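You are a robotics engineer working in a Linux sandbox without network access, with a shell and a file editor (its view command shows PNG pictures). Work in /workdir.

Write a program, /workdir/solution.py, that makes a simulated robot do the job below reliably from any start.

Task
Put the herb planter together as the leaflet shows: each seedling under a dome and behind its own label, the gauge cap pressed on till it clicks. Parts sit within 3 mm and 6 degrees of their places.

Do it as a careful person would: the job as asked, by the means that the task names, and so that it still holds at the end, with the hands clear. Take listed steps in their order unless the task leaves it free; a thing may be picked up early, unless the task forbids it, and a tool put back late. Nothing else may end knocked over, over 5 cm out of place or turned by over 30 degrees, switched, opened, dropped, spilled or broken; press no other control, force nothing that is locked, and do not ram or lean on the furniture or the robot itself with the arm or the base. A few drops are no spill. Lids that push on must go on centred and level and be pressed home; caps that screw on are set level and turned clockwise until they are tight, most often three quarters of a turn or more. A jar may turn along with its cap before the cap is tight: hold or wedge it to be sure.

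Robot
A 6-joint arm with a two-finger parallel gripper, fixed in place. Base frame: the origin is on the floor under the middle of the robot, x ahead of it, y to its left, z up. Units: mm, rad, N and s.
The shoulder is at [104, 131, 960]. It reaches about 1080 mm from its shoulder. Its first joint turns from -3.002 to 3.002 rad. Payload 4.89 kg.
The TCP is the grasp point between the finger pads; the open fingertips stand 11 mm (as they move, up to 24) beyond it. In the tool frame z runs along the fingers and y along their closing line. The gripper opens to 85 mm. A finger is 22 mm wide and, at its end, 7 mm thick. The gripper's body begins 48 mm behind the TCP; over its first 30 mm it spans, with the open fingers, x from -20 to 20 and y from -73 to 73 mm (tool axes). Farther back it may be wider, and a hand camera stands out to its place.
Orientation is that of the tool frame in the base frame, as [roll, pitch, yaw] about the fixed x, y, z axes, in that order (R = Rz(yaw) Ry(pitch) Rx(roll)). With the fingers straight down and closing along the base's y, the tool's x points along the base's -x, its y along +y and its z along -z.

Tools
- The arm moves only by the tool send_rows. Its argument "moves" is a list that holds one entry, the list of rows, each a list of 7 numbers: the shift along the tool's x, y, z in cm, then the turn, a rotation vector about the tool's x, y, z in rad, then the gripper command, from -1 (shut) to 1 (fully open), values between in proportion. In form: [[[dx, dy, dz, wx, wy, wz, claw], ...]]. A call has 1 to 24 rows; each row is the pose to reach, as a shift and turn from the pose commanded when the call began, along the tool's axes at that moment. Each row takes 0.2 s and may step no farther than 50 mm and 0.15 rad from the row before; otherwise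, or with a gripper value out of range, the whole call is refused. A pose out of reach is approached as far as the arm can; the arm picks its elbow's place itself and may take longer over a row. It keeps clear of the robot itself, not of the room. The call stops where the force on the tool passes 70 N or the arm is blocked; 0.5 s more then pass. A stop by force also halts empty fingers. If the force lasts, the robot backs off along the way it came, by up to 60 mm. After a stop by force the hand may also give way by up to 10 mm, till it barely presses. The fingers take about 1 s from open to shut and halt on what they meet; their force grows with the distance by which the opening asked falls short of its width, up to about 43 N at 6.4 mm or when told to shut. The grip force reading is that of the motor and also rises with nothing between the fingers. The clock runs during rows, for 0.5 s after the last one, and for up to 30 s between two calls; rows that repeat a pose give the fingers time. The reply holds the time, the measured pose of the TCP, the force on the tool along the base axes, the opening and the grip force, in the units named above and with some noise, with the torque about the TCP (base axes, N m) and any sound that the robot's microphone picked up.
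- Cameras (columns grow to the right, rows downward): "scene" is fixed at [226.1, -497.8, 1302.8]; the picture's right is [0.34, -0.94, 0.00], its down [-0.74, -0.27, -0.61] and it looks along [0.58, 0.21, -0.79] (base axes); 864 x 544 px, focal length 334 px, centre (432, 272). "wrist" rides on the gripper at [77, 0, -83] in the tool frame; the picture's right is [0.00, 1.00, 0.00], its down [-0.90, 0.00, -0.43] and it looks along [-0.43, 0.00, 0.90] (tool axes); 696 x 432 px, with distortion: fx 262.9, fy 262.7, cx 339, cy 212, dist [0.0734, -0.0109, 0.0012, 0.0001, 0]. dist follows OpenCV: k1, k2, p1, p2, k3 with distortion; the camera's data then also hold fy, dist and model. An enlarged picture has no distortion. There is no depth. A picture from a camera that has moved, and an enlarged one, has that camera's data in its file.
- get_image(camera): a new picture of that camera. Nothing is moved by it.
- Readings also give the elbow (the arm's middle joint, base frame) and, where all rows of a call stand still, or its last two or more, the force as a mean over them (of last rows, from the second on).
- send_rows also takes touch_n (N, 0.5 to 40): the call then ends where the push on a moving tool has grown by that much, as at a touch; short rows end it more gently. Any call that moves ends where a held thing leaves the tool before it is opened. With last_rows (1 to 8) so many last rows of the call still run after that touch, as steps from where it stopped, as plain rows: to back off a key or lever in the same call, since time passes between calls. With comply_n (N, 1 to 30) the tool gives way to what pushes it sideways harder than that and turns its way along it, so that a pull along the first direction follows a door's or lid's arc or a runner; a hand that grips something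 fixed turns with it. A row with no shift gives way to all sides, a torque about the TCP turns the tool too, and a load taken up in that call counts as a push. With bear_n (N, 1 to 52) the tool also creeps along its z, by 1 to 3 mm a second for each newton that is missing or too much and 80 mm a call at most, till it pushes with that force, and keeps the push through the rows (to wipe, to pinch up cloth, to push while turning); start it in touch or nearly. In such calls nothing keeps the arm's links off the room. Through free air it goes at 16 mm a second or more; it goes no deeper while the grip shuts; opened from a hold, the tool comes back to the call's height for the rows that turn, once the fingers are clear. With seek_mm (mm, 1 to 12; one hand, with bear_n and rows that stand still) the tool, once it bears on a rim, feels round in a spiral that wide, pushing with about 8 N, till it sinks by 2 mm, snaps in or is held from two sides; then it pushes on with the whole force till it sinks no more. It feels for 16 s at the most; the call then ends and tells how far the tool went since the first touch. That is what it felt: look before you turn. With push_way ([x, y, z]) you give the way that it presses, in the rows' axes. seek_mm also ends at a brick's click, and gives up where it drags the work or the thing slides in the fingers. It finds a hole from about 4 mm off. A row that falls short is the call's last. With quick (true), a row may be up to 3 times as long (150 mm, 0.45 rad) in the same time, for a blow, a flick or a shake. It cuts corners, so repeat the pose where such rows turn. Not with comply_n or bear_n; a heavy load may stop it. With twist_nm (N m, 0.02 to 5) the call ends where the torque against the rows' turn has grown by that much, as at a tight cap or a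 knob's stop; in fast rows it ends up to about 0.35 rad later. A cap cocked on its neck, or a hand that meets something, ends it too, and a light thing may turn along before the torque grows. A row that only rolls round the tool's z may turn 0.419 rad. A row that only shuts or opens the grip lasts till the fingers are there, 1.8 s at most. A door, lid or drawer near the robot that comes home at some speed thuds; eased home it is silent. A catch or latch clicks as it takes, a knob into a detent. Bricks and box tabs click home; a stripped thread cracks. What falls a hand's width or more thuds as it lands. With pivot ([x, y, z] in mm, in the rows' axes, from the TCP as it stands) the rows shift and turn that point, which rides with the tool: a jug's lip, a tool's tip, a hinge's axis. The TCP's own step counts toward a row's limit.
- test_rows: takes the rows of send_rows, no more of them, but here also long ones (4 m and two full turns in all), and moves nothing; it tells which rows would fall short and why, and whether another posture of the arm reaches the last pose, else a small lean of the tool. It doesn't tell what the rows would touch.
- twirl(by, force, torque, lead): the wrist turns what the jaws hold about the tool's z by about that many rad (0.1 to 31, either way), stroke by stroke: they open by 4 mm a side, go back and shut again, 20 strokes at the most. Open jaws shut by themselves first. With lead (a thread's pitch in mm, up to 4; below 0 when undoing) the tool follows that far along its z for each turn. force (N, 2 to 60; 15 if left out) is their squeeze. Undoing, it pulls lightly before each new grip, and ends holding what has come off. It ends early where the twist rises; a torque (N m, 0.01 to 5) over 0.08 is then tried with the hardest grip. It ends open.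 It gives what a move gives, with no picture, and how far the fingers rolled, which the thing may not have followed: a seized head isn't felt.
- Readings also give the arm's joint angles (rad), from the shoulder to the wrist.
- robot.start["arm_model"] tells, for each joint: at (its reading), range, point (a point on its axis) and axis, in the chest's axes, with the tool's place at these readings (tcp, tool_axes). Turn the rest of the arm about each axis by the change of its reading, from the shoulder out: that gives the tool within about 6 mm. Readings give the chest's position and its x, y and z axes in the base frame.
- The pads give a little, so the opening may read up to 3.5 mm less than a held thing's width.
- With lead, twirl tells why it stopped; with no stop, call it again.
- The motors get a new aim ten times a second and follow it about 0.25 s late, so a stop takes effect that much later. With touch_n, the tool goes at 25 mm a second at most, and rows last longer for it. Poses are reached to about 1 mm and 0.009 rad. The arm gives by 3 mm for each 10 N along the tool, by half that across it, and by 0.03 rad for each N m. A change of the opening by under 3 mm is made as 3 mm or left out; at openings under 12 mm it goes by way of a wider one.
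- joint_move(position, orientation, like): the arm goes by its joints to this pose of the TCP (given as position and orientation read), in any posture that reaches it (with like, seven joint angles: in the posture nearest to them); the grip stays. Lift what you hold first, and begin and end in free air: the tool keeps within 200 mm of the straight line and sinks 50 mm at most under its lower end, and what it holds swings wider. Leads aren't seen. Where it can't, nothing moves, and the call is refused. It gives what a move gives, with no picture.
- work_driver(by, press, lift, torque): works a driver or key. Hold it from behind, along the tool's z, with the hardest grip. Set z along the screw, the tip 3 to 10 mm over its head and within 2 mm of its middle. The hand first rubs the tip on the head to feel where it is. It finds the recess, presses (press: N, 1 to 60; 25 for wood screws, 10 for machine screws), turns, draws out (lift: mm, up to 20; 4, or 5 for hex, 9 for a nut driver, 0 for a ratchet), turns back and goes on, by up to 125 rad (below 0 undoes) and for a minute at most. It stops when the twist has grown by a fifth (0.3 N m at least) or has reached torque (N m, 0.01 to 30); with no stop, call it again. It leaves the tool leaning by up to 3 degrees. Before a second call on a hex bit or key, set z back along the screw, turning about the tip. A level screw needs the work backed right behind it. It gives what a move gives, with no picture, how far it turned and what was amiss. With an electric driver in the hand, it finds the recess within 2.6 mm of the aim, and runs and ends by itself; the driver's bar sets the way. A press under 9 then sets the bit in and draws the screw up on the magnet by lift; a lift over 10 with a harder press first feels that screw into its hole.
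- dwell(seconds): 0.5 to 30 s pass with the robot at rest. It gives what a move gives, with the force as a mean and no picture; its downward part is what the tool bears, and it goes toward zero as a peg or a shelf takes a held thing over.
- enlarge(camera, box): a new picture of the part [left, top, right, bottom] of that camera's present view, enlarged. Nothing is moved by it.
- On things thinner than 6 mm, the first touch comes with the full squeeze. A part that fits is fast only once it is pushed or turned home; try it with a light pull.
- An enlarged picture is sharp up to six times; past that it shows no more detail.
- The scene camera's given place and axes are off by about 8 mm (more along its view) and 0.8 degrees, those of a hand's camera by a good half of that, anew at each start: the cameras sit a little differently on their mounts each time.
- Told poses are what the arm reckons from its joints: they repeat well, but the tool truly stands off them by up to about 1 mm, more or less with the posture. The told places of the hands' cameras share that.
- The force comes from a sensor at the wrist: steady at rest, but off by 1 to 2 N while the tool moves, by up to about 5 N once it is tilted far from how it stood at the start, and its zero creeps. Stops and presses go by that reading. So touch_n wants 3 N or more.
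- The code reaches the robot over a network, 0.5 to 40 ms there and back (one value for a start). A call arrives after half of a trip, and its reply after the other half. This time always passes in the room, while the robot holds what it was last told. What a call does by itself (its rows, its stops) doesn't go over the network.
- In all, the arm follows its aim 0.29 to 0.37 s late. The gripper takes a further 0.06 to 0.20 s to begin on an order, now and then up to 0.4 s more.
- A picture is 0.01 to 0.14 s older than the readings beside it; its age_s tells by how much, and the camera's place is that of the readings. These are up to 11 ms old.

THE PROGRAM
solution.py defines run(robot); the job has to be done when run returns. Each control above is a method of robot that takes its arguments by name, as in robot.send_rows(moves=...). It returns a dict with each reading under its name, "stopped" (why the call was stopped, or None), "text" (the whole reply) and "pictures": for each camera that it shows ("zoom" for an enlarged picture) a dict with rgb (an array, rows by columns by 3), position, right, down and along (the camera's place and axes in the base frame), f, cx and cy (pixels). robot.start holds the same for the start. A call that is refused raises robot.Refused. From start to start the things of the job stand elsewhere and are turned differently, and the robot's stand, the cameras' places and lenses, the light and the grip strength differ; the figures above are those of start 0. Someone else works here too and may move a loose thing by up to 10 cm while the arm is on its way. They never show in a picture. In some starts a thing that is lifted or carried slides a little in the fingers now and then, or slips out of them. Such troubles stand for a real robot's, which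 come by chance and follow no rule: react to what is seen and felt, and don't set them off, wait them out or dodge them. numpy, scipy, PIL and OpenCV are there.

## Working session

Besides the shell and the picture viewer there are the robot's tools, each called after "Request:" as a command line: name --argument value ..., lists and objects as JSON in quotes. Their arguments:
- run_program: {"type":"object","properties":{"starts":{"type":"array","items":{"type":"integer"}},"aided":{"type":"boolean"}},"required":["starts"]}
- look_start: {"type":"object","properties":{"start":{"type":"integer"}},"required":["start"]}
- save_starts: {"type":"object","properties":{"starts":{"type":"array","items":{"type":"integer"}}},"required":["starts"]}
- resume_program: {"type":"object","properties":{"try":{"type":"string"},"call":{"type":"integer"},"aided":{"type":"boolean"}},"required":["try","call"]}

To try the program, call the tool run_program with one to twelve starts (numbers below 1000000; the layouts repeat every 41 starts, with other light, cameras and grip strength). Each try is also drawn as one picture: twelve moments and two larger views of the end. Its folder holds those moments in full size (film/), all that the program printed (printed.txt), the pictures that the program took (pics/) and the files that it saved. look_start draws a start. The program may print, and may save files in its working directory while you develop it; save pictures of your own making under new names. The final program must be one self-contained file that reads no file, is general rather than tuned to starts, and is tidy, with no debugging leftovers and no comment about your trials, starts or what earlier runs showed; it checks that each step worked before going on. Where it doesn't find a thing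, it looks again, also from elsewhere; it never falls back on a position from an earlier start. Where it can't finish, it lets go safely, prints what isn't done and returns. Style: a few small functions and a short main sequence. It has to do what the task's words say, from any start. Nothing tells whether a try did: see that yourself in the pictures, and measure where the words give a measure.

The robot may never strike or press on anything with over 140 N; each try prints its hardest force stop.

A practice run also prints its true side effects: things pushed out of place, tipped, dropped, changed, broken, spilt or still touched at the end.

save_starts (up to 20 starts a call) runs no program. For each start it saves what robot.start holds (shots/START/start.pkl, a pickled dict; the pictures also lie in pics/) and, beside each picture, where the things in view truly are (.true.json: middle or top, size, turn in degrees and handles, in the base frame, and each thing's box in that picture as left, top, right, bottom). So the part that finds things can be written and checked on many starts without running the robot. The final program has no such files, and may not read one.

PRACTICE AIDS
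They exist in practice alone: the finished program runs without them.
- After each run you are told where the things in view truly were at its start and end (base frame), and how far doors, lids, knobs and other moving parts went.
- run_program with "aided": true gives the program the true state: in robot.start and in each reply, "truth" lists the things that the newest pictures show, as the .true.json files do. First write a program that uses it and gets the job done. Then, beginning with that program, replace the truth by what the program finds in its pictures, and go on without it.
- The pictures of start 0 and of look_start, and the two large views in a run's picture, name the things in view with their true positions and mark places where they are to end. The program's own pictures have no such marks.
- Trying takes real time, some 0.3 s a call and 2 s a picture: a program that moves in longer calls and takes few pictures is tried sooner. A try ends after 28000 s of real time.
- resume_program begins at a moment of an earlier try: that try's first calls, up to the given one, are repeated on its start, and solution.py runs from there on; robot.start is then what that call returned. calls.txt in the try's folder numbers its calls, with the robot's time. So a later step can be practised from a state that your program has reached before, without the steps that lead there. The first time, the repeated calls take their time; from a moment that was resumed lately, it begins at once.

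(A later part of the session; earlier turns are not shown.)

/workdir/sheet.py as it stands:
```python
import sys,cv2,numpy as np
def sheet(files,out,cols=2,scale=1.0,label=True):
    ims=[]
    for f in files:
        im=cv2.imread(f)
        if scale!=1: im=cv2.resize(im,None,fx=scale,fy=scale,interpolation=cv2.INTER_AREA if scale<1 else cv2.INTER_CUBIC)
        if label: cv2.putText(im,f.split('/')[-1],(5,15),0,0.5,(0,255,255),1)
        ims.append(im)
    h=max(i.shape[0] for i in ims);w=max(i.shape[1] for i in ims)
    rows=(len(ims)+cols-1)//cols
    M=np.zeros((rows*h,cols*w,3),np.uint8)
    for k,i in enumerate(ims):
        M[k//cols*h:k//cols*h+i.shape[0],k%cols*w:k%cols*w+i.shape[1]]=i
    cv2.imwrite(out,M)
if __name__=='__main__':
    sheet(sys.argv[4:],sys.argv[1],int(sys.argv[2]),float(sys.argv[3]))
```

```bash
cd /workdir && cat src/f_bench.py
```

```text
# ---------------------------------------------------------------- the robot at its table

class Bench:
    """The robot, what it knows to be on the table, and what it holds."""

    def __init__(self, robot):
        self.robot, self.arm = robot, Arm(robot)
        self.camera = robot.start["pictures"]["wrist"]
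        self.lens = inv(self.arm.pose) @ camera_pose(self.camera)
        self.mount, self.balance, self.calibrated = np.eye(4), np.ones(3), False
        self.planter, self.fixtures, self.loose, self.tried = {}, {}, [], []
        self.held = self.grip = self.grasp = self.origin = None
        self.upset, self.mishap = False, BASE
        self.angles = cycle(np.array([(0, 20), (25, 10), (-25, 28)]) * DEG)

    @property
    def things(self):
        return [*self.planter.values(), *self.fixtures.values(), *self.loose]

    def look(self, points, margin):
        """An enlarged picture of the hand camera that shows the points."""
        camera = self.camera
        local = apply(inv(self.arm.pose @ self.lens), points)
        depth = np.maximum(local[:, 2:], 30)
        squared = ((local[:, :2] / depth) ** 2).sum(axis=1, keepdims=True).clip(0, 2)
        bent = 1 + camera["dist"][0] * squared + camera["dist"][1] * squared**2
        pixels = local[:, :2] / depth * bent * camera["f"] + (camera["cx"], camera["cy"])
        pad, size = margin * camera["f"] / depth.mean(), np.array(camera["rgb"].shape[1::-1])
        box = [*np.clip(pixels.min(axis=0) - pad, 0, size - 40), *np.clip(pixels.max(axis=0) + pad, 40, size)]
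        picture = self.robot.enlarge(camera="wrist", box=[float(side) for side in box])["pictures"]["zoom"]
        blockers = [Thing(hand(self.arm.width), self.arm.pose)]
        if self.held:
            self.held.pose = self.arm.pose @ inv(self.grasp)
            blockers.append(self.held)
        return View(picture, self.mount, self.balance, blockers)

    def look_at(self, thing, margin=10):
        return self.look(apply(thing.pose, thing.shape.skin), margin)

    def vantage(self, target, *way):
        """The nearest pose for such a view that is clear of all things, or None."""
        return next((tool for tool in viewpoints(target, *way)
                     if gaps(tool, hand(85).hull, self.things, TABLE + 110).min() > 20), None)

    def look_from(self, target, reach, distance, side, slant, turn=0):
        """A picture of a place from that side, taken from farther off if things are in the way."""
        tool = self.vantage(target, distance, side, slant, turn)
        if tool is None:
            raise Trouble("a place cannot be looked at")
        self.travel(tool)
        field = rectangle(-reach, reach, -1.5 * reach, 1.5 * reach, 0)[:, 0]
        return self.look(target + apply(spin(side + turn), field), 0)

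    def look_around(self, target, reach, others=()):
        """Four close views of a place, from the sides on which the other things hide the least of it."""
        front, options, views = heading(-self.planter["trough"].pose[:3, 1]), [], []
        for aside, slant in np.array([(0, 0), (-55, 30), (0, 42), (55, 30), (120, 30), (180, 25), (-120, 30)]) * DEG:
            way = 280, front + aside, slant, -aside
            if (tool := self.vantage(target, *way)) is not None:
                seen = visible(target + ring(0, 30)[:, 0], (tool @ self.lens)[:3, 3], others).mean()
                options.append((-round(4 * seen), len(options), way))
        for *_, way in sorted(options):
            with suppress(Trouble):
                if len(views) < 4:
                    views.append(self.look_from(target, reach, *way))
        if not views:
            raise Trouble("a place cannot be looked at")
        return views

    def travel(self, goal):
        """Takes the hand, and what it holds, to the goal without touching anything."""
        points = hand(max(self.arm.width, self.arm.opening)).hull
        if self.held:
            points = np.vstack([points, apply(inv(self.grasp), self.held.shape.hull)])
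        for corner in route(self.arm.aim, goal, points, self.things, TABLE + (30 if self.held else 110)):
            if abs(corner - self.arm.aim).max() > 0.5 or norm(turn_of(inv(corner) @ self.arm.aim)) > 0.01:
                self.move(corner)

    def reaches(self, goal, step=40, **options):
        """Moves straight toward the goal and tells whether it got there; Trouble if the held part is lost."""
        for _ in range(3):
            arrived = self.arm.move(goal, step, **options)
            if self.held and not self.grip.holds(self.arm.reading):
                name, self.held = self.held.shape.name, None
                raise Trouble(f"the {name} slipped out of the fingers")
            if "left the tool" not in str(self.arm.reading["stopped"]):
                break
        return arrived

    def move(self, goal, step=40, **options):
        if not self.reaches(goal, step, **options):
            raise Trouble(f"the arm did not get through ({self.arm.reading['stopped']})")

    def rise(self, height):
        self.move(raised(self.arm.aim, self.arm.aim[2, 3] + height), step=12)

    def track(self, thing, view, shift, enough=0.25):
        """Refits a thing that should be about where it was; Trouble if it is not there."""
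        if refit(thing, [view], self.things, on_level(thing, shift), caution=0.04) < enough:
            raise Trouble(f"the {thing.shape.name} is not where it was")


def find_anywhere(bench, shape):
    """Looks round the robot until a large thing shows."""
    for bearing in np.array([-30, 0, -60, 30, 60, -90, 90]) * DEG:
        target = BASE * (1, 1, 0) + TABLE * Z + 630 * spin(bearing)[:3, 0]
        found = detect(shape, bench.look_from(target, 300, 520, bearing + np.pi, 0), [], shape.rests)
        if found and found[0].match > 0.4:
            return found[0]
    raise Trouble(f"the {shape.name} was not found")


def calibrate(bench):
    """Finds how the camera sits on the hand, and what it shows as white, by looking at the deck from several sides."""
    deck = find_anywhere(bench, DECK)
    side = heading(BASE - deck.middle)
    views = [bench.look_from(deck.middle, 150, distance, side, slant * DEG, turn * DEG)
             for distance, slant, turn in ((330, 0, 0), (300, 12, 80), (240, 30, 0), (300, 12, -80), (250, -12, 0))]
    for _ in range(3):
        sightings = [Thing(DECK, deck.pose) for _ in views]
        for seen, view in zip(sightings, views):
            search(seen, [Sight(seen, view, [])], np.diag([10, 10, 10, 0, 0, 0.02]), rounds=7)
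            refine([seen], [view], [], np.diag([5, 5, 5, 0.01, 0.01, 0.02]))
        mount, deck = fit_mount(views, sightings)
    if min(Sight(deck, view, []).match(deck.pose) for view in views) < 0.5:
        raise Trouble("the camera could not be calibrated")
    white = np.median([view.read(view.image, view.pixels(point)) for view in views
                       for point in apply(deck.pose, Sight(deck, view, []).paint) if view.holds(view.pixels(point))], axis=0)
    bench.mount, bench.balance, bench.calibrated = mount, white.mean() / white, True


def showing(thing, views, others):
    return [view for view in views if Sight(thing, view, others).shown > 0.6]


def find_all(shape, views, others, rests):
    """The things of that shape, in one of the resting poses, on which the views agree; best first."""
    found = distinct([thing for view in views for thing in detect(shape, view, others, rests) if thing.match > 0.25])
    for thing in found:
        seen = showing(thing, views, others)
        if seen:
            refit(thing, seen, others, on_level(thing, 3, 0.05))
        thing.match *= min(1, 0.4 + 0.3 * len(seen))
    return [thing for thing in distinct(found) if thing.match > 0.25]


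def find_strays(bench, shape, views):
    """What might be things of that shape, wherever and however they have fallen."""
    grid = apply(bench.planter["trough"].pose, np.mgrid[-620:580:6, -330:430:6, 2:130:6].reshape(3, -1).T)
    found = []
    for spot in stray_colour(shape, views, bench.things, grid, bench.mishap):
        nearest = sorted((view for view in views if view.holds(view.pixels(spot), 20)),
                         key=lambda view: norm(view.pose[:3, 3] - spot))
        if nearest:
            found.append(fit_anyhow(shape, spot, nearest[:4], bench.things))
    return found


def examine(bench, part, seat=None):
    """Looks closely at a part that may have fallen or been knocked, and returns its match."""
    others = [thing for thing in bench.things if thing is not part]
    views = bench.look_around(part.middle, part.shape.size + 45, others)
    found = fit_anyhow(part.shape, apply(part.pose, part.shape.paint).mean(axis=0), views, others, [part.pose])
    if seat is not None:
        seated = Thing(part.shape, seat)
        if refit(seated, views, others, on_level(seated, 1), caution=0.04) > max(0.2, found.match - 0.06):
            found = seated
    sunk = max(0, TABLE - apply(found.pose, part.shape.hull)[:, 2].min())
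    part.pose, part.match = shifted(found.pose, sunk * Z), found.match
    return part.match


def find_leaflet(trough, views):
    """The leaflet that stands somewhere behind the trough and faces it, as a list of one or none."""
    leaflets = [Thing(LEAFLET, trough.pose @ frame((x, y, -TABLE)) @ LEAFLET.rests[0])
                for x, y in product(range(-225, 226, 75), range(130, 300, 50))]
    for leaflet in leaflets:
        seen = [view for view in views if Sight(leaflet, view, []).shown > 0.3] or views
        search(leaflet, [Sight(leaflet, view, []) for view in seen], on_level(leaflet, 25, 0.12), rounds=7)
        refine([leaflet], seen, [], on_level(leaflet, 10, 0.05), reaches=(6, 3, 1.5))
    return [leaflet for leaflet in distinct(leaflets)[:1] if leaflet.match > 0.4]


def find_stands(bench):
    """The tray and the board, where all three of their seedlings or labels still stand in them."""
    for stand, shapes in (TRAY, SEEDLINGS), (BOARD, LABELS):
        places = np.array([thing.pose[:2, 3] for thing in bench.loose if thing.shape in shapes and thing.in_holder])
        if len(places) == 3:
            along = np.linalg.svd(places - places.mean(axis=0))[2][0]
            pose = frame((*places.mean(axis=0), TABLE), heading(along) * Z)
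            yield Thing(stand, facing(pose, bench.planter["trough"].pose[:3, 1]))


def still_there(thing, views, others):
    enough, seen = max(0.25, 0.6 * thing.match), showing(thing, views, others)
    return seen and refit(thing, seen, others, on_level(thing, 2), caution=0.04) > enough


def look_over(bench):
    """Views that cover the whole table, from another angle each time. The planter is followed if it has moved."""
    if not bench.planter:
        trough = bench.planter["trough"] = find_anywhere(bench, TROUGH)
        trough.pose = facing(trough.pose, trough.middle - BASE)
    trough = bench.planter["trough"]
    aside, slant = next(bench.angles)
    spots = [(x, y, 30) for row, y in enumerate((-150, 30, 210)) for x in (380, 120, -140, -400)[::(-1) ** row]]
    views = [bench.look_from(spot, 180, 410, heading(-trough.pose[:3, 1]) + aside, slant, -aside)
             for spot in apply(trough.pose, np.array(spots))]
    top = bench.planter.get("deck", trough)
    if top is trough or not still_there(replace(top), views, [thing for thing in bench.things if thing is not top]):
        for found in find_all(top.shape, views, [], [frame(top.pose[2, 3] * Z)])[:1]:
            moved = facing(found.pose, top.pose[:3, 1]) @ inv(top.pose)
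            for thing in bench.planter.values():
                thing.pose = moved @ thing.pose
    return views


def tries(bench, thing):
    """How often the robot has reached for the thing in vain."""
    return sum(other.shape is thing.shape and norm(other.middle - thing.middle) < 20 for other in bench.tried)


def promise(bench, thing):
    return thing.match - 0.1 * tries(bench, thing) - max(0, norm(thing.middle - bench.planter["trough"].middle) - 550) / 500


def candidates(bench, shape, count, views):
    """What may be the missing things of that shape. After an upset, the likeliest are looked at closely."""
    found = find_all(shape, views, bench.things, shape.rests)
    if not bench.upset:
        for label in (thing for thing in found if shape in LABELS):
            label.pose = facing(label.pose, bench.planter["trough"].pose[:3, 1])
        return found
    found, examined = distinct(found + find_strays(bench, shape, views), 0.08), []
    for thing in sorted(found, key=lambda thing: -promise(bench, thing))[:count + 3]:
        if sum(other.match > 0.4 for other in examined) < count:
            with suppress(Trouble):
                examine(bench, thing)
                examined.append(thing)
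    return examined


def survey(bench, wanted):
    """Finds the planter, the leaflet and the parts that are still wanted, looking again while any is missing."""
    def apart(thing):
        return all(other.distance(thing.middle) > 5 and norm(other.middle - thing.middle) > 20 for other in bench.loose)

    for enough in 0.24, 0.19, 0.14:
        views = look_over(bench)
        if LEAFLET not in bench.fixtures:
            bench.fixtures.update((LEAFLET, leaflet) for leaflet in find_leaflet(bench.planter["trough"], views))
        bench.loose = [thing for thing in bench.loose if not tries(bench, thing) and still_there(thing, views, bench.things)]
        missing = Counter(wanted) - Counter(thing.shape for thing in bench.loose)
        found = [thing for shape, count in missing.items() for thing in candidates(bench, shape, count, views)]
        for thing in sorted(found, key=lambda thing: -promise(bench, thing)):
            if missing[thing.shape] and thing.match > enough and apart(thing):
                bench.loose.append(thing)
                missing[thing.shape] -= 1
        bench.fixtures.update((stand.shape, stand) for stand in find_stands(bench))
        if LEAFLET in bench.fixtures and not any(missing.values()):
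            return
        bench.upset |= any(missing.values())
```

```bash
cd /workdir && cat src/g_job.py; cat src/z_debug.py
```

```text
# ---------------------------------------------------------------- the job

@dataclass
class Step:
    """A part, the earlier part that takes it, and its seat in that part's frame.

    The part hovers `hover` over its seat, meets the opening at `entry`, has `play` sideways there,
    and is let go `drop` over its seat. A close fit has a `hook`: the point of the part that goes
    first, and that point's way past the rim as shifts (x, y, z) and tilts (degrees about x and y).
    """
    name: str
    shape: Shape
    host: str
    seat: tuple
    hover: float
    entry: float
    play: float
    drop: float = 0
    hook: tuple = None


SIDES = "left", "middle", "right"
DECK_HOOK = (143, 53, 0), [(0, 0, 2, 0, 0), (-2.5, -2.5, 3.3, -4.5, 3), (-2.5, -2.5, -3.3, -4.5, 3),
                           (2.2, 2.2, -6.3, -4.5, 3), (1.8, 1.8, -7, 0, 0)]
CAP_HOOK = (10.3, 0, 0), [(0, 0, 3, 0, 0), (2.2, 0, 2, 0, 14), (2.2, 0, -2.7, 0, 14), (-4, 0, -3.7, 0, 14),
                          (-4, 0, -4, 0, 6), (-3.5, 0, -4, 0, 0)]
STEPS = [Step("deck", DECK, "trough", (0, 0, 58), 25, 11, 2, hook=DECK_HOOK),
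         *(Step(f"{side} pot", POT, "deck", (x, HOLE_Y, -41), 66, 46, 4, drop=2) for side, x in zip(SIDES, POT_XS)),
         *(Step(herb.name, herb, f"{side} pot", (0, 0, 4), 60, 46, 3, drop=11) for side, herb in zip(SIDES, SEEDLINGS)),
         Step("gauge tube", TUBE, "deck", (GAUGE_X, HOLE_Y, -52), 66, 57, 0.9),
         Step("gauge float", FLOAT, "gauge tube", (0, 0, 5), 92, 83, 2),
         Step("gauge cap", CAP, "gauge tube", (0, 0, 81), 38, 7, 1.2, hook=CAP_HOOK),
         *(Step(f"{side} dome", DOME, f"{side} pot", (0, 0, 50), 62, 8, 1.5) for side in SIDES),
         *(Step(tag.name, tag, "deck", (x, SLOT_Y, 6), 24, 14, 1.2) for x, tag in zip(POT_XS, LABELS))]


def seat_of(bench, step, height=0):
    return shifted(bench.planter[step.host].pose @ frame(step.seat), height * Z)


def is_seated(part, seat):
    off = inv(seat) @ (facing(part.pose, seat[:3, 1]) if part.shape in LABELS else part.pose)
    turn = np.arccos(off[2, 2].clip(-1, 1)) if part.shape.round else norm(turn_of(off))
    return norm(apply(off, part.shape.middle) - part.shape.middle) < 3.5 and turn < 6 * DEG


def plan(bench, part, step):
    return best_grasp(part, seat_of(bench, step, step.drop), bench.things)


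def pick(bench, part, choice):
    """Takes the part up with the chosen grip and grasp."""
    if not choice:
        raise Trouble(f"no grasp reaches the {part.shape.name}")
    arm, (grip, grasp) = bench.arm, choice
    arm.opening = grip.wide
    tool = part.pose @ grasp
    out, tips = way_out(tool), apply(tool, fingertip(grip.width) * Z)
    back = ((apply(part.pose, part.shape.hull) - tips) @ out).max() + 18
    bench.travel(raised(shifted(tool, back * out), TABLE + 135 + tool[2, 3] - tips[2]))
    bench.track(part, bench.look_at(part, 40), 4, 0.55 * part.match)
    bench.move(shifted(part.pose @ grasp, back * out), step=20)
    bench.track(part, bench.look_at(part), 2.5, 0.55 * part.match)
    bench.move(shifted(part.pose @ grasp, (back - 4) * out))
    bench.reaches(shifted(part.pose @ grasp, -grip.sink * out), step=4, touch_n=4)
    if norm((arm.pose - part.pose @ grasp)[:3, 3]) > 4:
        raise Trouble(f"the fingers were blocked on their way to the {part.shape.name}")
    for opening in grip.closing:
        arm.grip(opening)
    bench.loose.remove(part)
    if not grip.holds(arm.reading):
        arm.grip(grip.wide)
        raise Trouble(f"the fingers missed the {part.shape.name}")
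    bench.held, bench.grip, bench.grasp, bench.origin = part, grip, grasp, part.pose
    bench.rise(48)


def measure_hold(bench, view, doubt):
    """Finds how the held part truly sits between the fingers, searching wider the greater the doubt."""
    part, tool, sway = bench.held, bench.arm.pose, bench.grip.sway + 0.04 * doubt
    lever = part.middle - apply(tool, (fingertip(bench.arm.width) - 6) * Z)
    shifts = [(1 + doubt) * tool[:3, 0], 0.3 * tool[:3, 1], 2 * Z]
    turns = [0.008 * tool[:3, 0], sway * tool[:3, 1], 0.008 * tool[:3, 2]]
    spread = np.array([[*shift, 0, 0, 0] for shift in shifts] + [[*np.cross(turn, lever), *turn] for turn in turns])
    if sway:
        refit(part, [view], [], spread, rounds=5, caution=0.04)
    if bench.grip.soft and sum(Sight(part, view, []).rate(part.pose[None]))[0] < 0.25:
        raise Trouble(f"the {part.shape.name} is not seen in the fingers")
    bench.grasp = inv(part.pose) @ tool


def line_up(bench, step, doubt):
    """Brings the held part over its seat, measures both afresh, and returns the part's pose in the seat."""
    part, host = bench.held, bench.planter[step.host]
    goal = seat_of(bench, step, step.drop)
    cost, seating = best_seating(part.shape, bench.grip, bench.grasp, goal, bench.things)
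    if cost == np.inf:
        raise Trouble(f"the {part.shape.name} cannot be seated as it is held")
    turn = inv(goal) @ seating
    bench.travel(seat_of(bench, step, step.hover) @ turn @ bench.grasp)
    opening = apply(seat_of(bench, step), ring(step.entry, 25)[:, 0])
    view = bench.look(np.vstack([apply(bench.arm.pose @ inv(bench.grasp), part.shape.skin), opening]), 8)
    measure_hold(bench, view, doubt)
    bench.tried.clear()
    if host.shape is DECK:
        bench.track(host, bench.look_at(host), 1.5)
    elif host.shape.round and view.holds(view.pixels(opening)).mean() > 0.7:
        bench.track(host, view, 1.5)
    return seat_of(bench, step) @ turn


def lower(bench, seat, height):
    """Lowers the held part to that height over the seat, or until it touches; returns the height reached."""
    bench.reaches(shifted(seat, height * Z) @ bench.grasp, step=2, touch_n=4)
    return (bench.arm.pose @ inv(bench.grasp))[2, 3] - seat[2, 3]


def tip_in(bench, step, rim):
    """Lifts and tilts the held part, dips its low edge past the rim, draws it against the rim and rights it.

    A round part is tilted the way that raises the hand.
    """
    edge, marks = map(np.array, step.hook)
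    towards = spin(heading(bench.grasp[:3, 2] - 0.05 * bench.grasp[:3, 0]) * step.shape.round)
    way = [mark for a, b in zip([0 * marks[0], *marks], marks) for mark in np.linspace(a, b, 6)[1:]]
    moves = [frame(edge + mark[:3], np.append(mark[3:], 0) * DEG) @ frame(-edge) for mark in way]
    bench.arm.send([rim @ towards @ move @ inv(towards) @ bench.grasp for move in moves], touch_n=18)


def insert(bench, step):
    """Puts the held part into its seat, trying around the opening wherever it lands on the rim."""
    for doubt, spread in enumerate((1, 1.4, 2)):
        seat = line_up(bench, step, doubt)
        bench.move(shifted(seat, (step.hover - 2) * Z) @ bench.grasp)
        for k in range(7):
            aim = shifted(seat, bool(k) * spread * step.play * spin(k + spread)[:3, 0])
            if k:
                bench.move(shifted(aim, (step.entry + 4) * Z) @ bench.grasp, step=5)
            height = lower(bench, aim, step.drop or -2.5)
            if step.hook and abs(height - step.entry) < 4:
                tip_in(bench, step, shifted(aim, height * Z))
                height = lower(bench, aim, -2.5)
            if height < step.drop + 3.5:
                return seat
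            bench.move(shifted(aim, max(step.entry + 4, height + 2) * Z) @ bench.grasp, step=5)
    raise Trouble(f"the {step.name} does not go in")


def let_go(bench, pose):
    """Opens the fingers, leaving the held part at that pose, and lifts them clear of it."""
    part, grip = bench.held, bench.grip
    bench.arm.grip(grip.width + grip.slack)
    part.pose, bench.held = pose, None
    bench.loose.append(part)
    bench.rise(grip.length + 50)


def set_down(bench, pose):
    """Takes the held part over the pose and lowers it till it is there or touches."""
    bench.travel(shifted(pose, 48 * Z) @ bench.grasp)
    bench.move(shifted(pose, 46 * Z) @ bench.grasp)
    lower(bench, pose, -1)
    let_go(bench, bench.arm.pose @ inv(bench.grasp))


def free_spots(bench, shape, others):
    """For each way to lie flat, the pose where the table has the most room for the shape within easy reach."""
    trough = bench.planter["trough"].pose
    spots = apply(trough, np.mgrid[-360:361:20, -160:101:20, 0:1].reshape(3, -1).T)
    rests = [pose for pose in (*shape.rests, *shape.falls) if abs(pose[2, 2]) < 0.5] or shape.rests
    for turn, rest in product((-90, 0, 180), rests):
        pose = spin(heading(trough[:3, 0]) + turn * DEG) @ rest
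        shifts = (spots - apply(pose, shape.middle)) * (1, 1, 0)
        room = np.min([thing.distance(apply(pose, shape.hull) + shifts[:, None]).min(axis=1) for thing in others], axis=0)
        best = np.argmax(np.minimum(room, 100) - 0.2 * abs(norm((spots - BASE)[:, :2], axis=1) - 680))
        if room[best] > 15:
            yield shifted(pose, shifts[best])


def drag(bench, part, others):
    """Draws a part a little toward freer room and easier reach, with the shut fingertips resting on it."""
    def room(way):
        clear = np.array([other.distance(hull + share * way).min() for other in others for share in (0.3, 0.6, 1)])
        return np.minimum(np.minimum(clear, 4 * clear), 30).sum() - max(0, norm((part.middle + way - BASE)[:2]) - 950)

    hull = apply(part.pose, part.shape.hull)
    way = max((45 * spin(turn * DEG)[:3, 0] for turn in range(0, 360, 20)), key=room)
    tool = poking(hull[np.argmax(hull[:, 2] - 0.4 * norm((hull - part.middle)[:, :2], axis=1))], others)
    bench.arm.grip(0)
    bench.travel(shifted(tool, 30 * Z))
    bench.reaches(shifted(tool, -8 * Z), step=2, touch_n=3)
    bench.arm.send([bench.arm.aim] * 4 + glide(bench.arm.aim, shifted(bench.arm.aim, way), 3), bear_n=6)
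    bench.arm.aim = bench.arm.pose


def lay_aside(bench, part, step):
    """Lays an awkwardly placed part on a free spot of the table, from where it can be taken to its seat."""
    shape, others = part.shape, [thing for thing in bench.things if thing is not part]
    for pose in free_spots(bench, shape, others):
        choice = best_grasp(part, pose, others)
        if choice and best_grasp(Thing(shape, pose), seat_of(bench, step, step.drop), others):
            pick(bench, part, choice)
            return set_down(bench, best_seating(shape, *choice, pose, others)[1])
    if part.match > 0.3:
        drag(bench, part, others)
    raise Trouble(f"no grasp reaches the {shape.name}")


def place(bench, step):
    """Takes the step's part to its seat and makes sure that it stays there."""
    seat = seat_of(bench, step)
    parts = [thing for thing in bench.loose if thing.shape is step.shape]
    part = min(parts, key=lambda thing: norm(thing.middle - seat[:3, 3]), default=None)
    if not part:
        raise Trouble(f"the {step.name} was not found")
    bench.tried.append(replace(part))
    if bench.upset and min(0.22, 0.6 * part.match) > examine(bench, part, seat):
        raise Trouble(f"the {step.name} is not where it was")
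    if not is_seated(part, seat):
        if step.shape is DECK:
            trough = bench.planter["trough"]
            bench.track(trough, bench.look_from(trough.middle, 150, 300, heading(-trough.pose[:3, 1]), 0), 3)
        choice = plan(bench, part, step)
        if not choice:
            lay_aside(bench, part, step)
            examine(bench, part)
            choice = plan(bench, part, step)
        pick(bench, part, choice)
        let_go(bench, insert(bench, step))
        bench.track(part, bench.look_at(part), 1.5)
    bench.loose.remove(part)
    bench.planter[step.name], bench.tried = part, []


def press_cap(bench):
    """Presses the cap down with the shut fingers until it clicks."""
    arm, cap = bench.arm, bench.planter["gauge cap"]
    tool = poking(apply(cap.pose, 54 * Z), [thing for thing in bench.things if thing.shape not in (CAP, FLOAT)])
    arm.grip(0)
    for force in 50, 60:
        bench.travel(shifted(tool, 20 * Z))
        arm.move(shifted(tool, -8 * Z), step=2, touch_n=4)
        while not arm.clicked and arm.reading["ft_force"][2] < force and arm.aim[2, 3] > tool[2, 3] - 40:
            if not arm.send([shifted(arm.aim, -1.5 * Z)] * 2):
                break
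        bench.rise(90)
        if arm.clicked:
            return


def inspect(bench):
    """Checks from several sides that the domes and labels, which sit loosely, are all still in their seats."""
    views = bench.look_around(bench.planter["deck"].middle + 25 * Z, 100)
    for step in STEPS:
        part = bench.planter[step.name]
        if step.shape in (DECK, POT):
            refit(part, views, bench.things, on_level(part, 1.5), caution=0.04)
        elif step.shape in (DOME, *LABELS):
            for scale in 1, 0.5:
                refit(part, views, bench.things, scale * np.diag([2, 2, 2, 0.08, 0.08, 0.08]), rounds=5, caution=0.02)
            if part.match < 0.2 or not is_seated(part, seat_of(bench, step)):
                bench.loose.append(bench.planter.pop(step.name))
    if bench.loose:
        raise Trouble(f"the {bench.loose[0].shape.name} is out of its seat")


def withdraw(bench):
    """Sets down whatever is held, if possible where it came from, and lifts the hand clear."""
    with suppress(Trouble):
        if bench.held:
            bench.rise(30)
            set_down(bench, bench.origin)
    with suppress(Trouble):
        if bench.held:
            lower(bench, bench.arm.aim @ inv(bench.grasp), TABLE - 5 - bench.arm.aim[2, 3])
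            let_go(bench, bench.arm.pose @ inv(bench.grasp))
    with suppress(Trouble):
        bench.rise(max(0, TABLE + 230 - bench.arm.aim[2, 3]))


def steps_left(bench):
    return [step for step in STEPS if step.name not in bench.planter]


def assemble(bench):
    """Does whatever steps of the leaflet are not done yet."""
    for step in STEPS:
        if step.name not in bench.planter:
            if step.shape is CAP:
                bench.arm.clicked = False
            place(bench, step)
        if step.shape is CAP and not bench.arm.clicked:
            press_cap(bench)
    inspect(bench)


def run(robot):
    bench, setbacks = Bench(robot), Counter()
    while setbacks[len(bench.planter)] < 6:
        try:
            if not bench.calibrated:
                calibrate(bench)
            survey(bench, [step.shape for step in steps_left(bench)])
            assemble(bench)
            break
        except Trouble as trouble:
            print(f"Stopped short, as {trouble}.")
            bench.upset, bench.mishap = True, bench.arm.pose[:3, 3]
            withdraw(bench)
            setbacks[len(bench.planter)] += 1
    undone = [step.name for step in steps_left(bench)] + ["the cap's click"] * (not bench.arm.clicked)
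    print(f"Not done: {', '.join(undone)}." if undone else "The planter is put together.")


# ---- practice only
import time, pickle, traceback
np.set_printoptions(precision=1, suppress=True, linewidth=200)
_print = print
def print(*a):
    with open('log.txt', 'a') as _f: _print(*a, file=_f)
    if str(a[0]).startswith(('Stopped', 'Traceback', 'Not done', 'The ')): _print('[%d]' % _C[0], *a)
_N = [0]; _T = []
def _true(t):
    c = [o for o in _T if 'centre' in o and t.shape.name.split()[-1] == o['name'].split()[-1]]
    if not c: return ''
    o = min(c, key=lambda o: norm(np.array(o['centre']) - t.middle))
    return 'ERR %s %.1f tilt %s' % ((t.middle - o['centre'])[:2], t.pose[2, 3] - o['foot_top_z'][0], o['tilt'])
def _draw(view, things, others, name):
    im = np.clip(view.image, 0, 255).astype(np.uint8).copy()
    for t in things:
        for u, v in view.pixels(apply(t.pose, Sight(t, view, others).edges[:, 0])):
            if abs(u) < 5000 and abs(v) < 5000: cv2.circle(im, (int(round(u)), int(round(v))), 1, (255, 0, 255), -1)
    _N[0] += 1; cv2.imwrite('d%03d_%s.jpg' % (_N[0], name.replace(' ', '_')), im[..., ::-1])
def _wrap(owner, name, after):
    old = getattr(owner, name) if not isinstance(owner, dict) else owner[name]
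    def new(*a, **k):
        pre = after(None, None, *a, **k); t0 = time.time()
        try: r = old(*a, **k)
        except Trouble as e:
            after('err', (pre, e, time.time() - t0), *a, **k); raise
        after('ok', (pre, r, time.time() - t0), *a, **k); return r
    if isinstance(owner, dict): owner[name] = new
    else: setattr(owner, name, new)
def _track(st, x, bench, thing, view, *a, **k):
    if st is None: return thing.pose
    print('   track', thing.shape.name, thing.pose[:3, 3], '%.2f' % (heading(thing.pose[:3, 0]) / DEG) * (not thing.shape.round), 'moved', (thing.pose - x[0])[:3, 3], 'm%.2f' % thing.match, '#%d' % (_N[0] + 1), '' if st == 'ok' else 'FAIL', _true(thing))
    _draw(view, [thing], bench.things, thing.shape.name)
_wrap(Bench, 'track', _track)
def _hold(st, x, bench, view, doubt):
    if st is None: return bench.held.pose
    d = bench.held.pose @ inv(x[0]); R = bench.arm.pose[:3, :3]
    print('   hold foot(tool)', np.round(np.ravel(Sight(bench.held, view, []).rate(bench.held.pose[None])) * 100) if bench.grip.soft else '', (bench.held.pose - x[0])[:3, 3] @ R, 'turn', turn_of(d) @ R / DEG, 'm%.2f' % bench.held.match, 'w', bench.arm.width, '#%d' % (_N[0] + 1), '' if st == 'ok' else 'FAIL', _true(bench.held))
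    _draw(view, [bench.held], [], 'held')
_wrap(globals(), 'measure_hold', _hold)
def _survey(st, x, bench, *a):
    if st is None: return
    print('survey %.0fs' % x[2], 'mount', bench.mount[:3, 3], turn_of(bench.mount) * 1000, 'wb', bench.balance * 100)
    for t in bench.loose + [bench.planter['trough']]: print('  >', t.shape.name, t.middle, round(heading(t.pose[:3, 0]) / DEG, 1), 'lying' * bool(t.pose[2, 2] < .8), '%.2f' % t.match)
_wrap(globals(), 'survey', _survey)
def _place(st, x, bench, step):
    if st is None:
        print('PLACE', step.name, 'call', _C[0], 't', bench.arm.reading['time_s']); _save(bench); _H[0] = step.name; _B[0] = bench
_wrap(globals(), 'place', _place)
def _pick(st, x, bench, part, choice):
    if st == 'ok': print('   tilt %.0f roll %.2f w %.1f f %.1f' % (np.arctan2(bench.grasp[2, 0], -bench.grasp[2, 2]) / DEG, posture(bench.arm.pose).roll, bench.arm.width, bench.arm.reading['finger_force']))
_wrap(globals(), 'pick', _pick)
def _press(st, x, bench):
    if st: print('PRESS', st, bench.arm.clicked, 'call', _C[0])
_wrap(globals(), 'press_cap', _press)
def _inspect(st, x, bench):
    if st is None: _save(bench); print('INSPECT call', _C[0]); return
    for s in STEPS[10:]:
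        p = bench.planter.get(s.name)
        if p is not None:
            off = inv(seat_of(bench, s)) @ p.pose; print('   ', s.name, apply(off, p.shape.middle) - p.shape.middle, turn_of(off) / DEG, '%.2f' % p.match)
    for p in bench.loose: print('    OUT', p.shape.name, p.pose[:3, 3], turn_of(p.pose) / DEG, '%.2f' % p.match)
_wrap(globals(), 'inspect', _inspect)
def _insert(st, x, bench, step):
    if st is None: print('  INSERT call', _C[0]); return
    if st == 'ok': print('   in at', (bench.arm.pose @ inv(bench.grasp) - x[1])[:3, 3], 'seat', x[1][:3, 3], bench.arm.reading['ft_force'])
    else: print('   TROUBLE', x[1])
_wrap(globals(), 'insert', _insert)
_V = []
def _around(st, x, bench, *a):
    if st == 'ok': _V[:] = x[1]
_wrap(Bench, 'look_around', _around)
def _examine(st, x, bench, part, seat=None):
    if st is None: return part.middle, part.match
    print('   examine', part.shape.name, x[0][0], 'm%.2f ->' % x[0][1], part.middle, 'tilt %.0f' % (np.arccos(np.clip(part.pose[2, 2], -1, 1)) / DEG), 'm%.2f' % part.match, '#%d' % (_N[0] + 1), '%.0fs' % x[2], _true(part))
    if st != 'ok': return
    ims = []
    for v in _V:
        im = np.clip(v.image, 0, 255).astype(np.uint8).copy()
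        for u, w in v.pixels(apply(part.pose, Sight(part, v, bench.things).edges[:, 0])):
            if abs(u) < 5000 and abs(w) < 5000: cv2.circle(im, (int(round(u)), int(round(w))), 1, (255, 0, 255), -1)
        ims.append(cv2.resize(im, (696, 432)))
    _N[0] += 1; cv2.imwrite('d%03d_exam_%s.jpg' % (_N[0], part.shape.name.replace(' ', '_')), np.vstack([np.hstack(ims[:2]), np.hstack(ims[2:])])[..., ::-1])
_wrap(globals(), 'examine', _examine)
def _strays(st, x, bench, shape, views):
    if st is None: _save(bench)
    if st == 'ok': print('   strays', shape.name, 'call', _C[0], '%.0fs' % x[2], ' '.join('%s/%.2f' % (t.middle.round(), t.match) for t in x[1]))
_wrap(globals(), 'find_strays', _strays)
def _about(st, x, bench, part, step):
    if st is None: print('  TURN ABOUT', part.shape.name)
_wrap(globals(), 'lay_aside', _about)
def _drag(st, x, bench, part, others):
    if st: print('  DRAG', part.shape.name, st, part.middle, '->', bench.arm.pose[:3, 3], bench.arm.pose[:3, 2], bench.arm.reading['ft_force'], 'call', _C[0])
_wrap(globals(), 'drag', _drag)
_DROPS = {}; _D = dict(way=0, on=None); _B = [None]
def _inject(k):
    """Opens the hand in mid-carry, as a slip would."""
    b = _B[0]
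    if b is None or not b.held: _D['way'] = 0; return False
    if not _DROPS.get(_H[0]): return False
    rows = k['moves'][0]; last = np.zeros(3)
    for i, row in enumerate(rows):
        _D['way'] += 10 * norm(np.array(row[:3]) - last); last = np.array(row[:3])
        if _D['way'] > _DROPS[_H[0]][0]:
            for r in rows[i:]: r[6] = min(1, r[6] + 0.35)
            print('      DROP injected', _H[0], _DROPS[_H[0]].pop(0), 'call', _C[0]); _DROPS['_fresh'] = True
            if len(rows) < 24: rows += [list(rows[-1])] * min(3, 24 - len(rows))
            return True
_C = [0]; _H = ['']; _SEEN = set()
class _Robot:
    def __init__(s, r): s.r = r; s.start = r.start; s.Refused = r.Refused
    def __getattr__(s, n):
        def f(**k):
            if n == 'send_rows': _inject(k)
            _C[0] += 1; r = getattr(s.r, n)(**k)
            if r['stopped']: print('      [%d] stop:' % _C[0], str(r['stopped']).replace('the force on the tool changed by as much', 'touch').replace('stopped in ', '')[:40], np.array(r['position']), r['ft_force'], r['gripper_width'])
            if r.get('truth'):
                _T[:] = r['truth']
                for o in _T:
                    if o.get('tilt', 0) > 8 and n == 'enlarge' and o['name'] != _H[0] and 'leaflet' not in o['name']:
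                        key = (o['name'], tuple(np.round(np.array(o['centre']) / 8)))
                        if key not in _SEEN: _SEEN.add(key); print('      TILTED', o['name'], o['centre'], o['tilt'], o['yaw'], o['foot_top_z'])
            for l in r['text'].split('\n'):
                if 'sound' in l or 'heard' in l: print('      [%d]' % _C[0], l)
            return r
        return f
_SKIP = dict(on=False, fails=Counter(), gone=set())
def _withdraw(st, x, bench):
    if st is None or not _SKIP['on']: return
    if _DROPS.get('_fresh'): _DROPS['_fresh'] = False; _SKIP['fails'][_H[0]] = 0; return
    _SKIP['fails'][_H[0]] += 1
    if _SKIP['fails'][_H[0]] >= 3 and _H[0] != 'deck' and steps_left(bench):
        for s in steps_left(bench):
            if s.name == _H[0] or s.host in _SKIP['gone']:
                print('Stopped: SKIP', s.name); _SKIP['gone'].add(s.name); bench.planter[s.name] = Thing(s.shape, shifted(seat_of(bench, s), -300 * Z))
                if s.shape is CAP: bench.arm.clicked = True
        globals()['inspect'] = lambda b: None
_wrap(globals(), 'withdraw', _withdraw)
_SH = {v.name: v for v in [TROUGH, DECK, LEAFLET, TRAY, BOARD, POT, TUBE, FLOAT, CAP, DOME] + SEEDLINGS + LABELS}
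def _save(bench):
    L = lambda ts: [(t.shape.name, t.pose.tolist(), float(t.match)) for t in ts]
    open('state_%d.txt' % _C[0], 'w').write(repr(dict(call=_C[0], mount=bench.mount.tolist(), balance=bench.balance.tolist(), lens=bench.lens.tolist(), clicked=bench.arm.clicked, planter=dict(zip(bench.planter, L(bench.planter.values()))), fixtures=L(bench.fixtures.values()), upset=bench.upset, loose=L(bench.loose), aim=bench.arm.aim.tolist(), opening=float(bench.arm.opening),
        camera={k: np.array(bench.camera[k]).tolist() for k in ('dist', 'f', 'cx', 'cy')})))
def _load(robot, S):
    b = Bench.__new__(Bench); b.robot, b.arm = robot, Arm(robot); b.camera = dict(S['camera'], rgb=np.zeros((432, 696, 3))); b.lens, b.mount = np.array(S['lens']), np.array(S['mount'])
    L = lambda ts: [Thing(_SH[n], np.array(p), m) for n, p, m in ts]
    P = S['planter'] if isinstance(S['planter'], dict) else dict(zip(['trough'] + [s.name for s in STEPS], S['planter'])); b.calibrated = True; b.arm.clicked = S.get('clicked', False); b.angles = cycle(np.array([(25, 10), (-25, 28), (0, 20)]) * DEG)
    b.planter, b.fixtures, b.loose = dict(zip(P, L(P.values()))), {t.shape: t for t in L(S['fixtures'])}, L(S['loose']); b.fixtures.update((t.shape, t) for t in find_stands(b)); b.upset = S.get('upset', False); b.held = b.grasp = None; b.mishap = b.arm.pose[:3, 3]; b.balance = np.array(S.get('balance', (1, 1, 1.))); b.tried = []; b.arm.aim, b.arm.opening = np.array(S['aim']), S['opening']; _C[0] = S['call']
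    return b
_STATE = None
_run = run
def run(robot):
    global Bench, survey
    try:
        if _STATE is not None:
            b = _load(_Robot(robot), _STATE); Bench = lambda r: b; real = survey
            def survey(*a): globals()['survey'] = real
        _run(_Robot(robot))
    except Exception: print(traceback.format_exc()[:10] + traceback.format_exc()[-500:])
```

```bash
cd /workdir && ls runs | tail -40; grep -n -A45 "PLACE gauge tube" runs/059_start62/log.txt | cut -c1-200; ls runs/059_start62 | head -100 | tr '\n' ' '
```

```text
053_start60
053_start61
053_start62
053_start63
053_start64
054_start50
054_start51
054_start52
054_start60
054_start61
054_start65
054_start66
054_start67
054_start68
054_start69
054_start70
054_start71
055_start18
055_start19
055_start21
055_start23
055_start24
055_start25
055_start26
055_start29
056_start26
057_start26
058_start26
059_start1
059_start10
059_start12
059_start14
059_start2
059_start4
059_start5
059_start56
059_start6
059_start62
059_start69
059_start7
85:PLACE gauge tube call 184 t 312.9
86-   track gauge tube [ 589.  -606.2  750. ]  moved [-0.2  0.4  0. ] m0.75 #36  ERR [ 0.1 -1.2] 0.0 tilt 0
87-   track gauge tube [ 588.9 -606.3  750. ]  moved [-0.1 -0.1  0. ] m0.78 #37  ERR [ 0.1 -1.3] 0.0 tilt 0
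88-   tilt 0 roll 0.03 w 19.6 f 44.7
89-  INSERT call 192
90-   hold foot(tool)  [-1.8 -0.7  1.7] turn [ 0.6 -0.9 -0.2] m0.77 w 19.6 #38  ERR [ 1.2 -2.2] -0.8 tilt 1
91-   track deck [ 738.5 -356.9  798. ] -135.14 moved [-0.8  0.8  0. ] m0.75 #39  ERR [ 0.5 -0.9] -0.0 tilt 0
92-   in at [ 0.2  0.3 -1.4] seat [ 671.9 -443.   746. ] [0.3, 0.6, 2.6]
93-   track gauge tube [ 671.5 -442.   746. ]  moved [-0.3  1.   0. ] m0.76 #40  ERR [ 0.7 -1. ] -0.0 tilt 0
94-PLACE gauge float call 203 t 347.0
95-   track gauge float [ 529.2 -659.3  750. ]  moved [-0.2  0.1  0. ] m0.66 #41  ERR [ 0.2 -1.3] 0.0 tilt 0
96-   track gauge float [ 529.  -659.3  750. ]  moved [-0.2  0.1  0. ] m0.67 #42  ERR [-0.  -1.3] 0.0 tilt 0
97-   tilt 5 roll -0.07 w 10.7 f 44.0
98-  INSERT call 211
99-   hold foot(tool)  [-0.4  0.1  0.3] turn [-0.  -0.3 -0.1] m0.29 w 10.7 #43  ERR [ 1.  -0.9] -0.4 tilt 0
100-   track gauge tube [ 671.7 -442.   746. ]  moved [0.1 0.  0. ] m0.66 #44  ERR [ 0.8 -1. ] -0.0 tilt 0
101-      [219] stop: row 8: touch as was asked; the commanded [ 673.3 -443.8  865. ] [0.4, 0.5, 0.7] 10.7
102-   in at [-0.1 -0.1 -0.2] seat [ 671.7 -442.   751. ] [0.4, 0.5, 0.7]
103-   track gauge float [ 672.1 -442.6  751. ]  moved [ 0.4 -0.6  0. ] m0.76 #45  ERR [ 1.1 -1.6] -0.0 tilt 1
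104-PLACE gauge cap call 222 t 384.6
105-   track gauge cap [ 435.9 -384.3  753. ]  moved [ 0.1 -0.   0. ] m0.48 #46  ERR [ 0.7 -0.8] 19.0 tilt 94
106-   track gauge cap [ 435.9 -384.5  753. ]  moved [ 0.  -0.2  0. ] m0.52 #47  ERR [ 0.7 -1. ] 19.0 tilt 94
107-   tilt -50 roll 0.68 w 20.7 f 43.8
108-  INSERT call 230
109-   hold foot(tool)  [0.4 0.  1.2] turn [-0.2 -0.5  0.1] m0.51 w 20.4 #48  ERR [ 0.3 -1. ] -0.0 tilt 0
110-   track gauge tube [ 671.4 -441.5  746. ]  moved [-0.3  0.5  0. ] m0.68 #49  ERR [ 0.5 -0.4] -0.0 tilt 0
111-      [236] stop: row 18: touch as was asked; the commande [ 661.1 -426.   878.8] [0.3, -2.0, -0.8] 20.4
112-      [239] stop: row 5: touch as was asked; the commanded [ 660.9 -425.8  873. ] [0.2, -2.0, -0.1] 20.4
113-   in at [0.5 0.3 1.2] seat [ 671.4 -441.5  827. ] [0.2, -2.0, -0.1]
114-   track gauge cap [ 671.7 -441.   827. ]  moved [0.3 0.5 0. ] m0.37 #50  ERR [ 2.7 -3. ] 1.0 tilt 6
115-      [245] stop: row 12: touch as was asked; the commande [ 671.9 -441.2  906. ] [0.1, 0.3, 1.0] 0.0
116-      [250] heard: snap
117-PRESS ok True call 251
118-PLACE left dome call 251 t 446.8
119-   track dome [ 517.5 -463.   740. ]  moved [-0.1  0.3  0. ] m0.49 #51  ERR [ 0.5 -1. ] 0.0 tilt 0
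120-   track dome [ 517.7 -463.3  740. ]  moved [ 0.2 -0.3  0. ] m0.45 #52  ERR [ 0.7 -1.3] 0.0 tilt 0
121-   tilt 0 roll 0.05 w 15.2 f 43.7
122-  INSERT call 259
123-   hold foot(tool)  [ 0.3 -0.8  0.1] turn [0.4 0.1 0. ] m0.39 w 15.2 #53  ERR [ 0.7 -0.9] -0.1 tilt 0
124-   track pot [ 822.9 -293.9  757. ]  moved [ 1.1 -0.4  0. ] m0.60 #54  ERR [ 0.  -0.8] -0.0 tilt 0
125-      [265] stop: row 13: touch as was asked; the commande [ 823.3 -294.1  896. ] [0.2, -0.1, 0.6] 15.2
126-   in at [ 0.3 -0.2 -0.6] seat [ 822.9 -293.9  807. ] [0.2, -0.1, 0.6]
127-   track dome [ 823.2 -293.9  807. ]  moved [ 0.3 -0.1  0. ] m0.51 #55  ERR [ 0.3 -0.9] -0.0 tilt 0
128-PLACE middle dome call 268 t 477.8
129-   track dome [ 439.1 -496.   740. ]  moved [-0.1  0.2  0. ] m0.54 #56  ERR [ 0.1 -1. ] 0.0 tilt 0
130-   track dome [ 439.2 -496.1  740. ]  moved [ 0.1 -0.1  0. ] m0.47 #57  ERR [ 0.2 -1.1] 0.0 tilt 0
calls.txt d001_trough.jpg d002_deck.jpg d003_deck.jpg d004_held.jpg d005_deck.jpg d006_pot.jpg d007_pot.jpg d008_held.jpg d009_deck.jpg d010_pot.jpg d011_pot.jpg d012_pot.jpg d013_held.jpg d014_deck.jpg d015_pot.jpg d016_pot.jpg d017_pot.jpg d018_held.jpg d019_deck.jpg d020_pot.jpg d021_basil_seedling.jpg d022_basil_seedling.jpg d023_held.jpg d024_pot.jpg d025_basil_seedling.jpg d026_purple_basil_seedling.jpg d027_purple_basil_seedling.jpg d028_held.jpg d029_pot.jpg d030_purple_basil_seedling.jpg d031_chive_seedling.jpg d032_chive_seedling.jpg d033_held.jpg d034_pot.jpg d035_chive_seedling.jpg d036_gauge_tube.jpg d037_gauge_tube.jpg d038_held.jpg d039_deck.jpg d040_gauge_tube.jpg d041_gauge_float.jpg d042_gauge_float.jpg d043_held.jpg d044_gauge_tube.jpg d045_gauge_float.jpg d046_gauge_cap.jpg d047_gauge_cap.jpg d048_held.jpg d049_gauge_tube.jpg d050_gauge_cap.jpg d051_dome.jpg d052_dome.jpg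 d053_held.jpg d054_pot.jpg d055_dome.jpg d056_dome.jpg d057_dome.jpg d058_held.jpg d059_pot.jpg d060_dome.jpg d061_dome.jpg d062_dome.jpg d063_held.jpg d064_pot.jpg d065_dome.jpg d066_basil_label.jpg d067_basil_label.jpg d068_held.jpg d069_deck.jpg d070_basil_label.jpg d071_purple_basil_label.jpg d072_purple_basil_label.jpg d073_held.jpg d074_deck.jpg d075_purple_basil_label.jpg d076_chive_label.jpg d077_chive_label.jpg d078_held.jpg d079_deck.jpg d080_chive_label.jpg film film.png log.txt pics printed.txt solution.py state_114.txt state_137.txt state_160.txt state_184.txt state_203.txt state_222.txt state_251.txt state_268.txt state_286.txt state_304.txt state_322.txt state_341.txt state_360.txt 
```

```bash
cd /workdir && sed -n '228,252p' runs/059_start62/calls.txt | cut -c1-260; python sheet.py tmp/s.png 2 0.8 runs/059_start62/d048_held.jpg runs/059_start62/d050_gauge_cap.jpg; grep -h "track gauge cap.*82[0-9]" runs/05[3-9]*/log.txt | cut -c1-140; grep -h -B1 -A1 "TILTED.*gauge" runs/05[34]*/log.txt | head -20
```

```text
228 397.9 s send_rows
229 399.5 s send_rows
230 401.6 s send_rows
231 403.4 s send_rows
232 407.6 s send_rows
233 408.9 s send_rows
234 409.0 s enlarge
235 412.7 s send_rows
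236 417.0 s send_rows
237 421.8 s send_rows
238 424.7 s send_rows
239 426.4 s send_rows
240 427.9 s send_rows
241 430.3 s send_rows
242 430.5 s enlarge
243 432.4 s send_rows
244 434.8 s send_rows
245 438.0 s send_rows
246 439.2 s send_rows
247 440.4 s send_rows
248 441.7 s send_rows
249 442.9 s send_rows
250 444.2 s send_rows
251 446.8 s send_rows
252 449.8 s send_rows
   track gauge cap [ 567.3 -407.5  827. ]  moved [0.3 0.4 0. ] m0.69 #50  ERR [ 0.3 -0.5] -0.0 tilt 0
   track gauge cap [ 565.5 -478.   827. ]  moved [-0.   0.2  0. ] m0.65 #50  ERR [-0.4 -0. ] -0.0 tilt 0
   track gauge cap [ 672.7 -372.4  827. ]  moved [ 0.  -0.6  0. ] m0.67 #50  ERR [ 0.7 -0.4] -0.0 tilt 0
   track gauge cap [ 496.5 -407.7  827. ]  moved [-0.  -0.3  0. ] m0.65 #50  ERR [0.5 0.3] 0.0 tilt 0
   track gauge cap [ 566.1 -481.3  827. ]  moved [ 0.  -0.2  0. ] m0.68 #50  ERR [ 0.1 -0.3] -0.0 tilt 0
   track gauge cap [ 635.2 -477.7  827. ]  moved [-0.7 -2.3  0. ] m0.55 #50  ERR [-0.8  2.3] -0.0 tilt 0
   track gauge cap [ 670.1 -371.5  827. ]  moved [ 0.2 -1.   0. ] m0.65 #50  ERR [-0.8  1.5] -0.0 tilt 0
   track gauge cap [ 675.5 -444.8  827. ]  moved [ 3.9 -1.1  0. ] m0.57 #52  ERR [ 0.6 -1.8] -0.0 tilt 3
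   track gauge cap [ 688.4 -237.2  827. ]  moved [ 0.9 -0.3  0. ] m0.72 #50  ERR [-0.6  0.8] -0.0 tilt 0
   track gauge cap [ 637.6 -406.1  827. ]  moved [ 0. -0.  0.] m0.66 #50  ERR [ 0.7 -0.2] -0.0 tilt 0
   track gauge cap [ 496.5 -408.4  827. ]  moved [ 0.2 -0.3  0. ] m0.59 #50  ERR [ 0.5 -0.4] -0.0 tilt 0
   track gauge cap [ 636.4 -337.1  827. ]  moved [ 0.2 -0.8  0. ] m0.62 #50  ERR [0.4 1. ] -0.0 tilt 0
   track gauge cap [ 603.1 -514.2  827. ]  moved [ 0.5 -0.6  0. ] m0.68 #50  ERR [ 1.1 -1.2] -0.0 tilt 0
   track gauge cap [ 565.2 -407.7  827. ]  moved [-0.  -0.1  0. ] m0.69 #50  ERR [-0.8 -0.7] -0.0 tilt 0
   track gauge cap [ 564.6 -477.2  827. ]  moved [0.2 0.5 0. ] m0.70 #53  ERR [-0.4  0.8] -0.0 tilt 0
   track gauge cap [ 564.9 -548.6  827. ]  moved [-0.  -0.1  0. ] m0.69 #50  ERR [-1.1  0.4] -0.0 tilt 0
   track gauge cap [ 531.5 -442.9  827. ]  moved [ 0.1 -0.4  0. ] m0.68 #53  ERR [ 0.5 -0.9] -0.0 tilt 0
   track gauge cap [ 636.6 -477.   827. ]  moved [0.5 0.2 0. ] m0.67 #50  ERR [-0.4 -0.1] -0.0 tilt 0
   track gauge cap [ 531.1 -441.8  827. ]  moved [-0.3 -0.   0. ] m0.72 #63  ERR [0.1 1.2] -0.0 tilt 0
   track gauge cap [ 601.5 -442.   827. ]  moved [-1.   0.2  0. ] m0.67 #50  ERR [0.5 0. ] -0.0 tilt 0
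   track gauge cap [ 673.1 -373.2  827. ]  moved [ 0.8 -0.5  0. ] m0.62 #50  ERR [ 1.1 -1.2] -0.0 tilt 0
   track gauge cap [ 674.5 -371.3  827. ]  moved [ 0.3 -0.1  0. ] m0.64 #68  ERR [0.5 0.7] -0.0 tilt 0
   track gauge cap [ 565.1 -405.1  827. ]  moved [-0.2  1.   0. ] m0.48 #70  ERR [ 1.1 -0.1] -0.0 tilt 4
   track gauge cap [ 671.8 -441.1  827. ]  moved [-0.6 -0.9  0. ] m0.42 #62  ERR [ 0.8 -2.1] 0.0 tilt 4
   track gauge cap [ 635.7 -404.9  827. ]  moved [-0.3  0.3  0. ] m0.46 #70  ERR [0.7 1.1] -0.0 tilt 2
   track gauge cap [ 563.6 -550.8  827. ]  moved [-0.6  0.3  0. ] m0.63 #75  ERR [-1.4 -1.8] -0.0 tilt 0
   track gauge cap [ 530.5 -442.4  827. ]  moved [-0.1 -0.7  0. ] m0.69 #81  ERR [ 0.5 -0.4] -0.0 tilt 0
   track gauge cap [ 635.5 -476.8  827. ]  moved [0.4 1.3 0. ] m0.49 #69  ERR [ 0.5 -0.8] -0.0 tilt 3
   track gauge cap [ 566.5 -477.4  827. ]  moved [ 0.  -0.4  0. ] m0.59 #66  ERR [0.5 1.6] -0.0 tilt 1
   track gauge cap [ 671.9 -373.4  827. ]  moved [ 0.9 -0.1  0. ] m0.63 #71  ERR [-0.  -0.4] -0.0 tilt 1
   track gauge cap [ 633.4 -476.7  827. ]  moved [-1.1  0.4  0. ] m0.47 #50  ERR [-1.5  0.3] -0.0 tilt 2
   track gauge cap [ 671.7 -441.   827. ]  moved [0.3 0.5 0. ] m0.37 #50  ERR [ 2.7 -3. ] 1.0 tilt 6
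      TILTED gauge cap [457.0, -423.0, 752.0] 94 2.0 [734.0, 770.0]
survey 676s mount [ 1.8 -2.9  4.7] [-3.4 -3.6 -3.2]
--
      TILTED gauge cap [462.0, -319.0, 752.0] 94 7.0 [734.0, 770.0]
survey 610s mount [-0.3 -3.7 -1.8] [-1.4  4.1 -7.5]
--
      TILTED gauge cap [341.0, -405.0, 752.0] 94 118.0 [734.0, 770.0]
survey 641s mount [ 5.2  0.7 -2.4] [4.6 0.  2.7]
--
      TILTED gauge cap [417.0, -403.0, 752.0] 94 147.0 [734.0, 770.0]
survey 585s mount [-0.5 -0.3 -7.6] [ 8.6 -4.4 -6.6]
--
      TILTED gauge cap [505.0, -367.0, 752.0] 94 129.0 [734.0, 770.0]
survey 590s mount [ 1.3  0.5 -2.2] [-10.   -5.8  -2.5]
--
      TILTED gauge cap [276.0, -360.0, 752.0] 94 -34.0 [734.0, 770.0]
survey 775s mount [ 6.  -1.3 -2.9] [ 3.5  1.3 -0.6]
--
      TILTED gauge cap [341.0, -405.0, 752.0] 94 118.0 [734.0, 770.0]
survey 788s mount [ 4.9  0.8 -2.4] [4.7 0.5 3.7]
```

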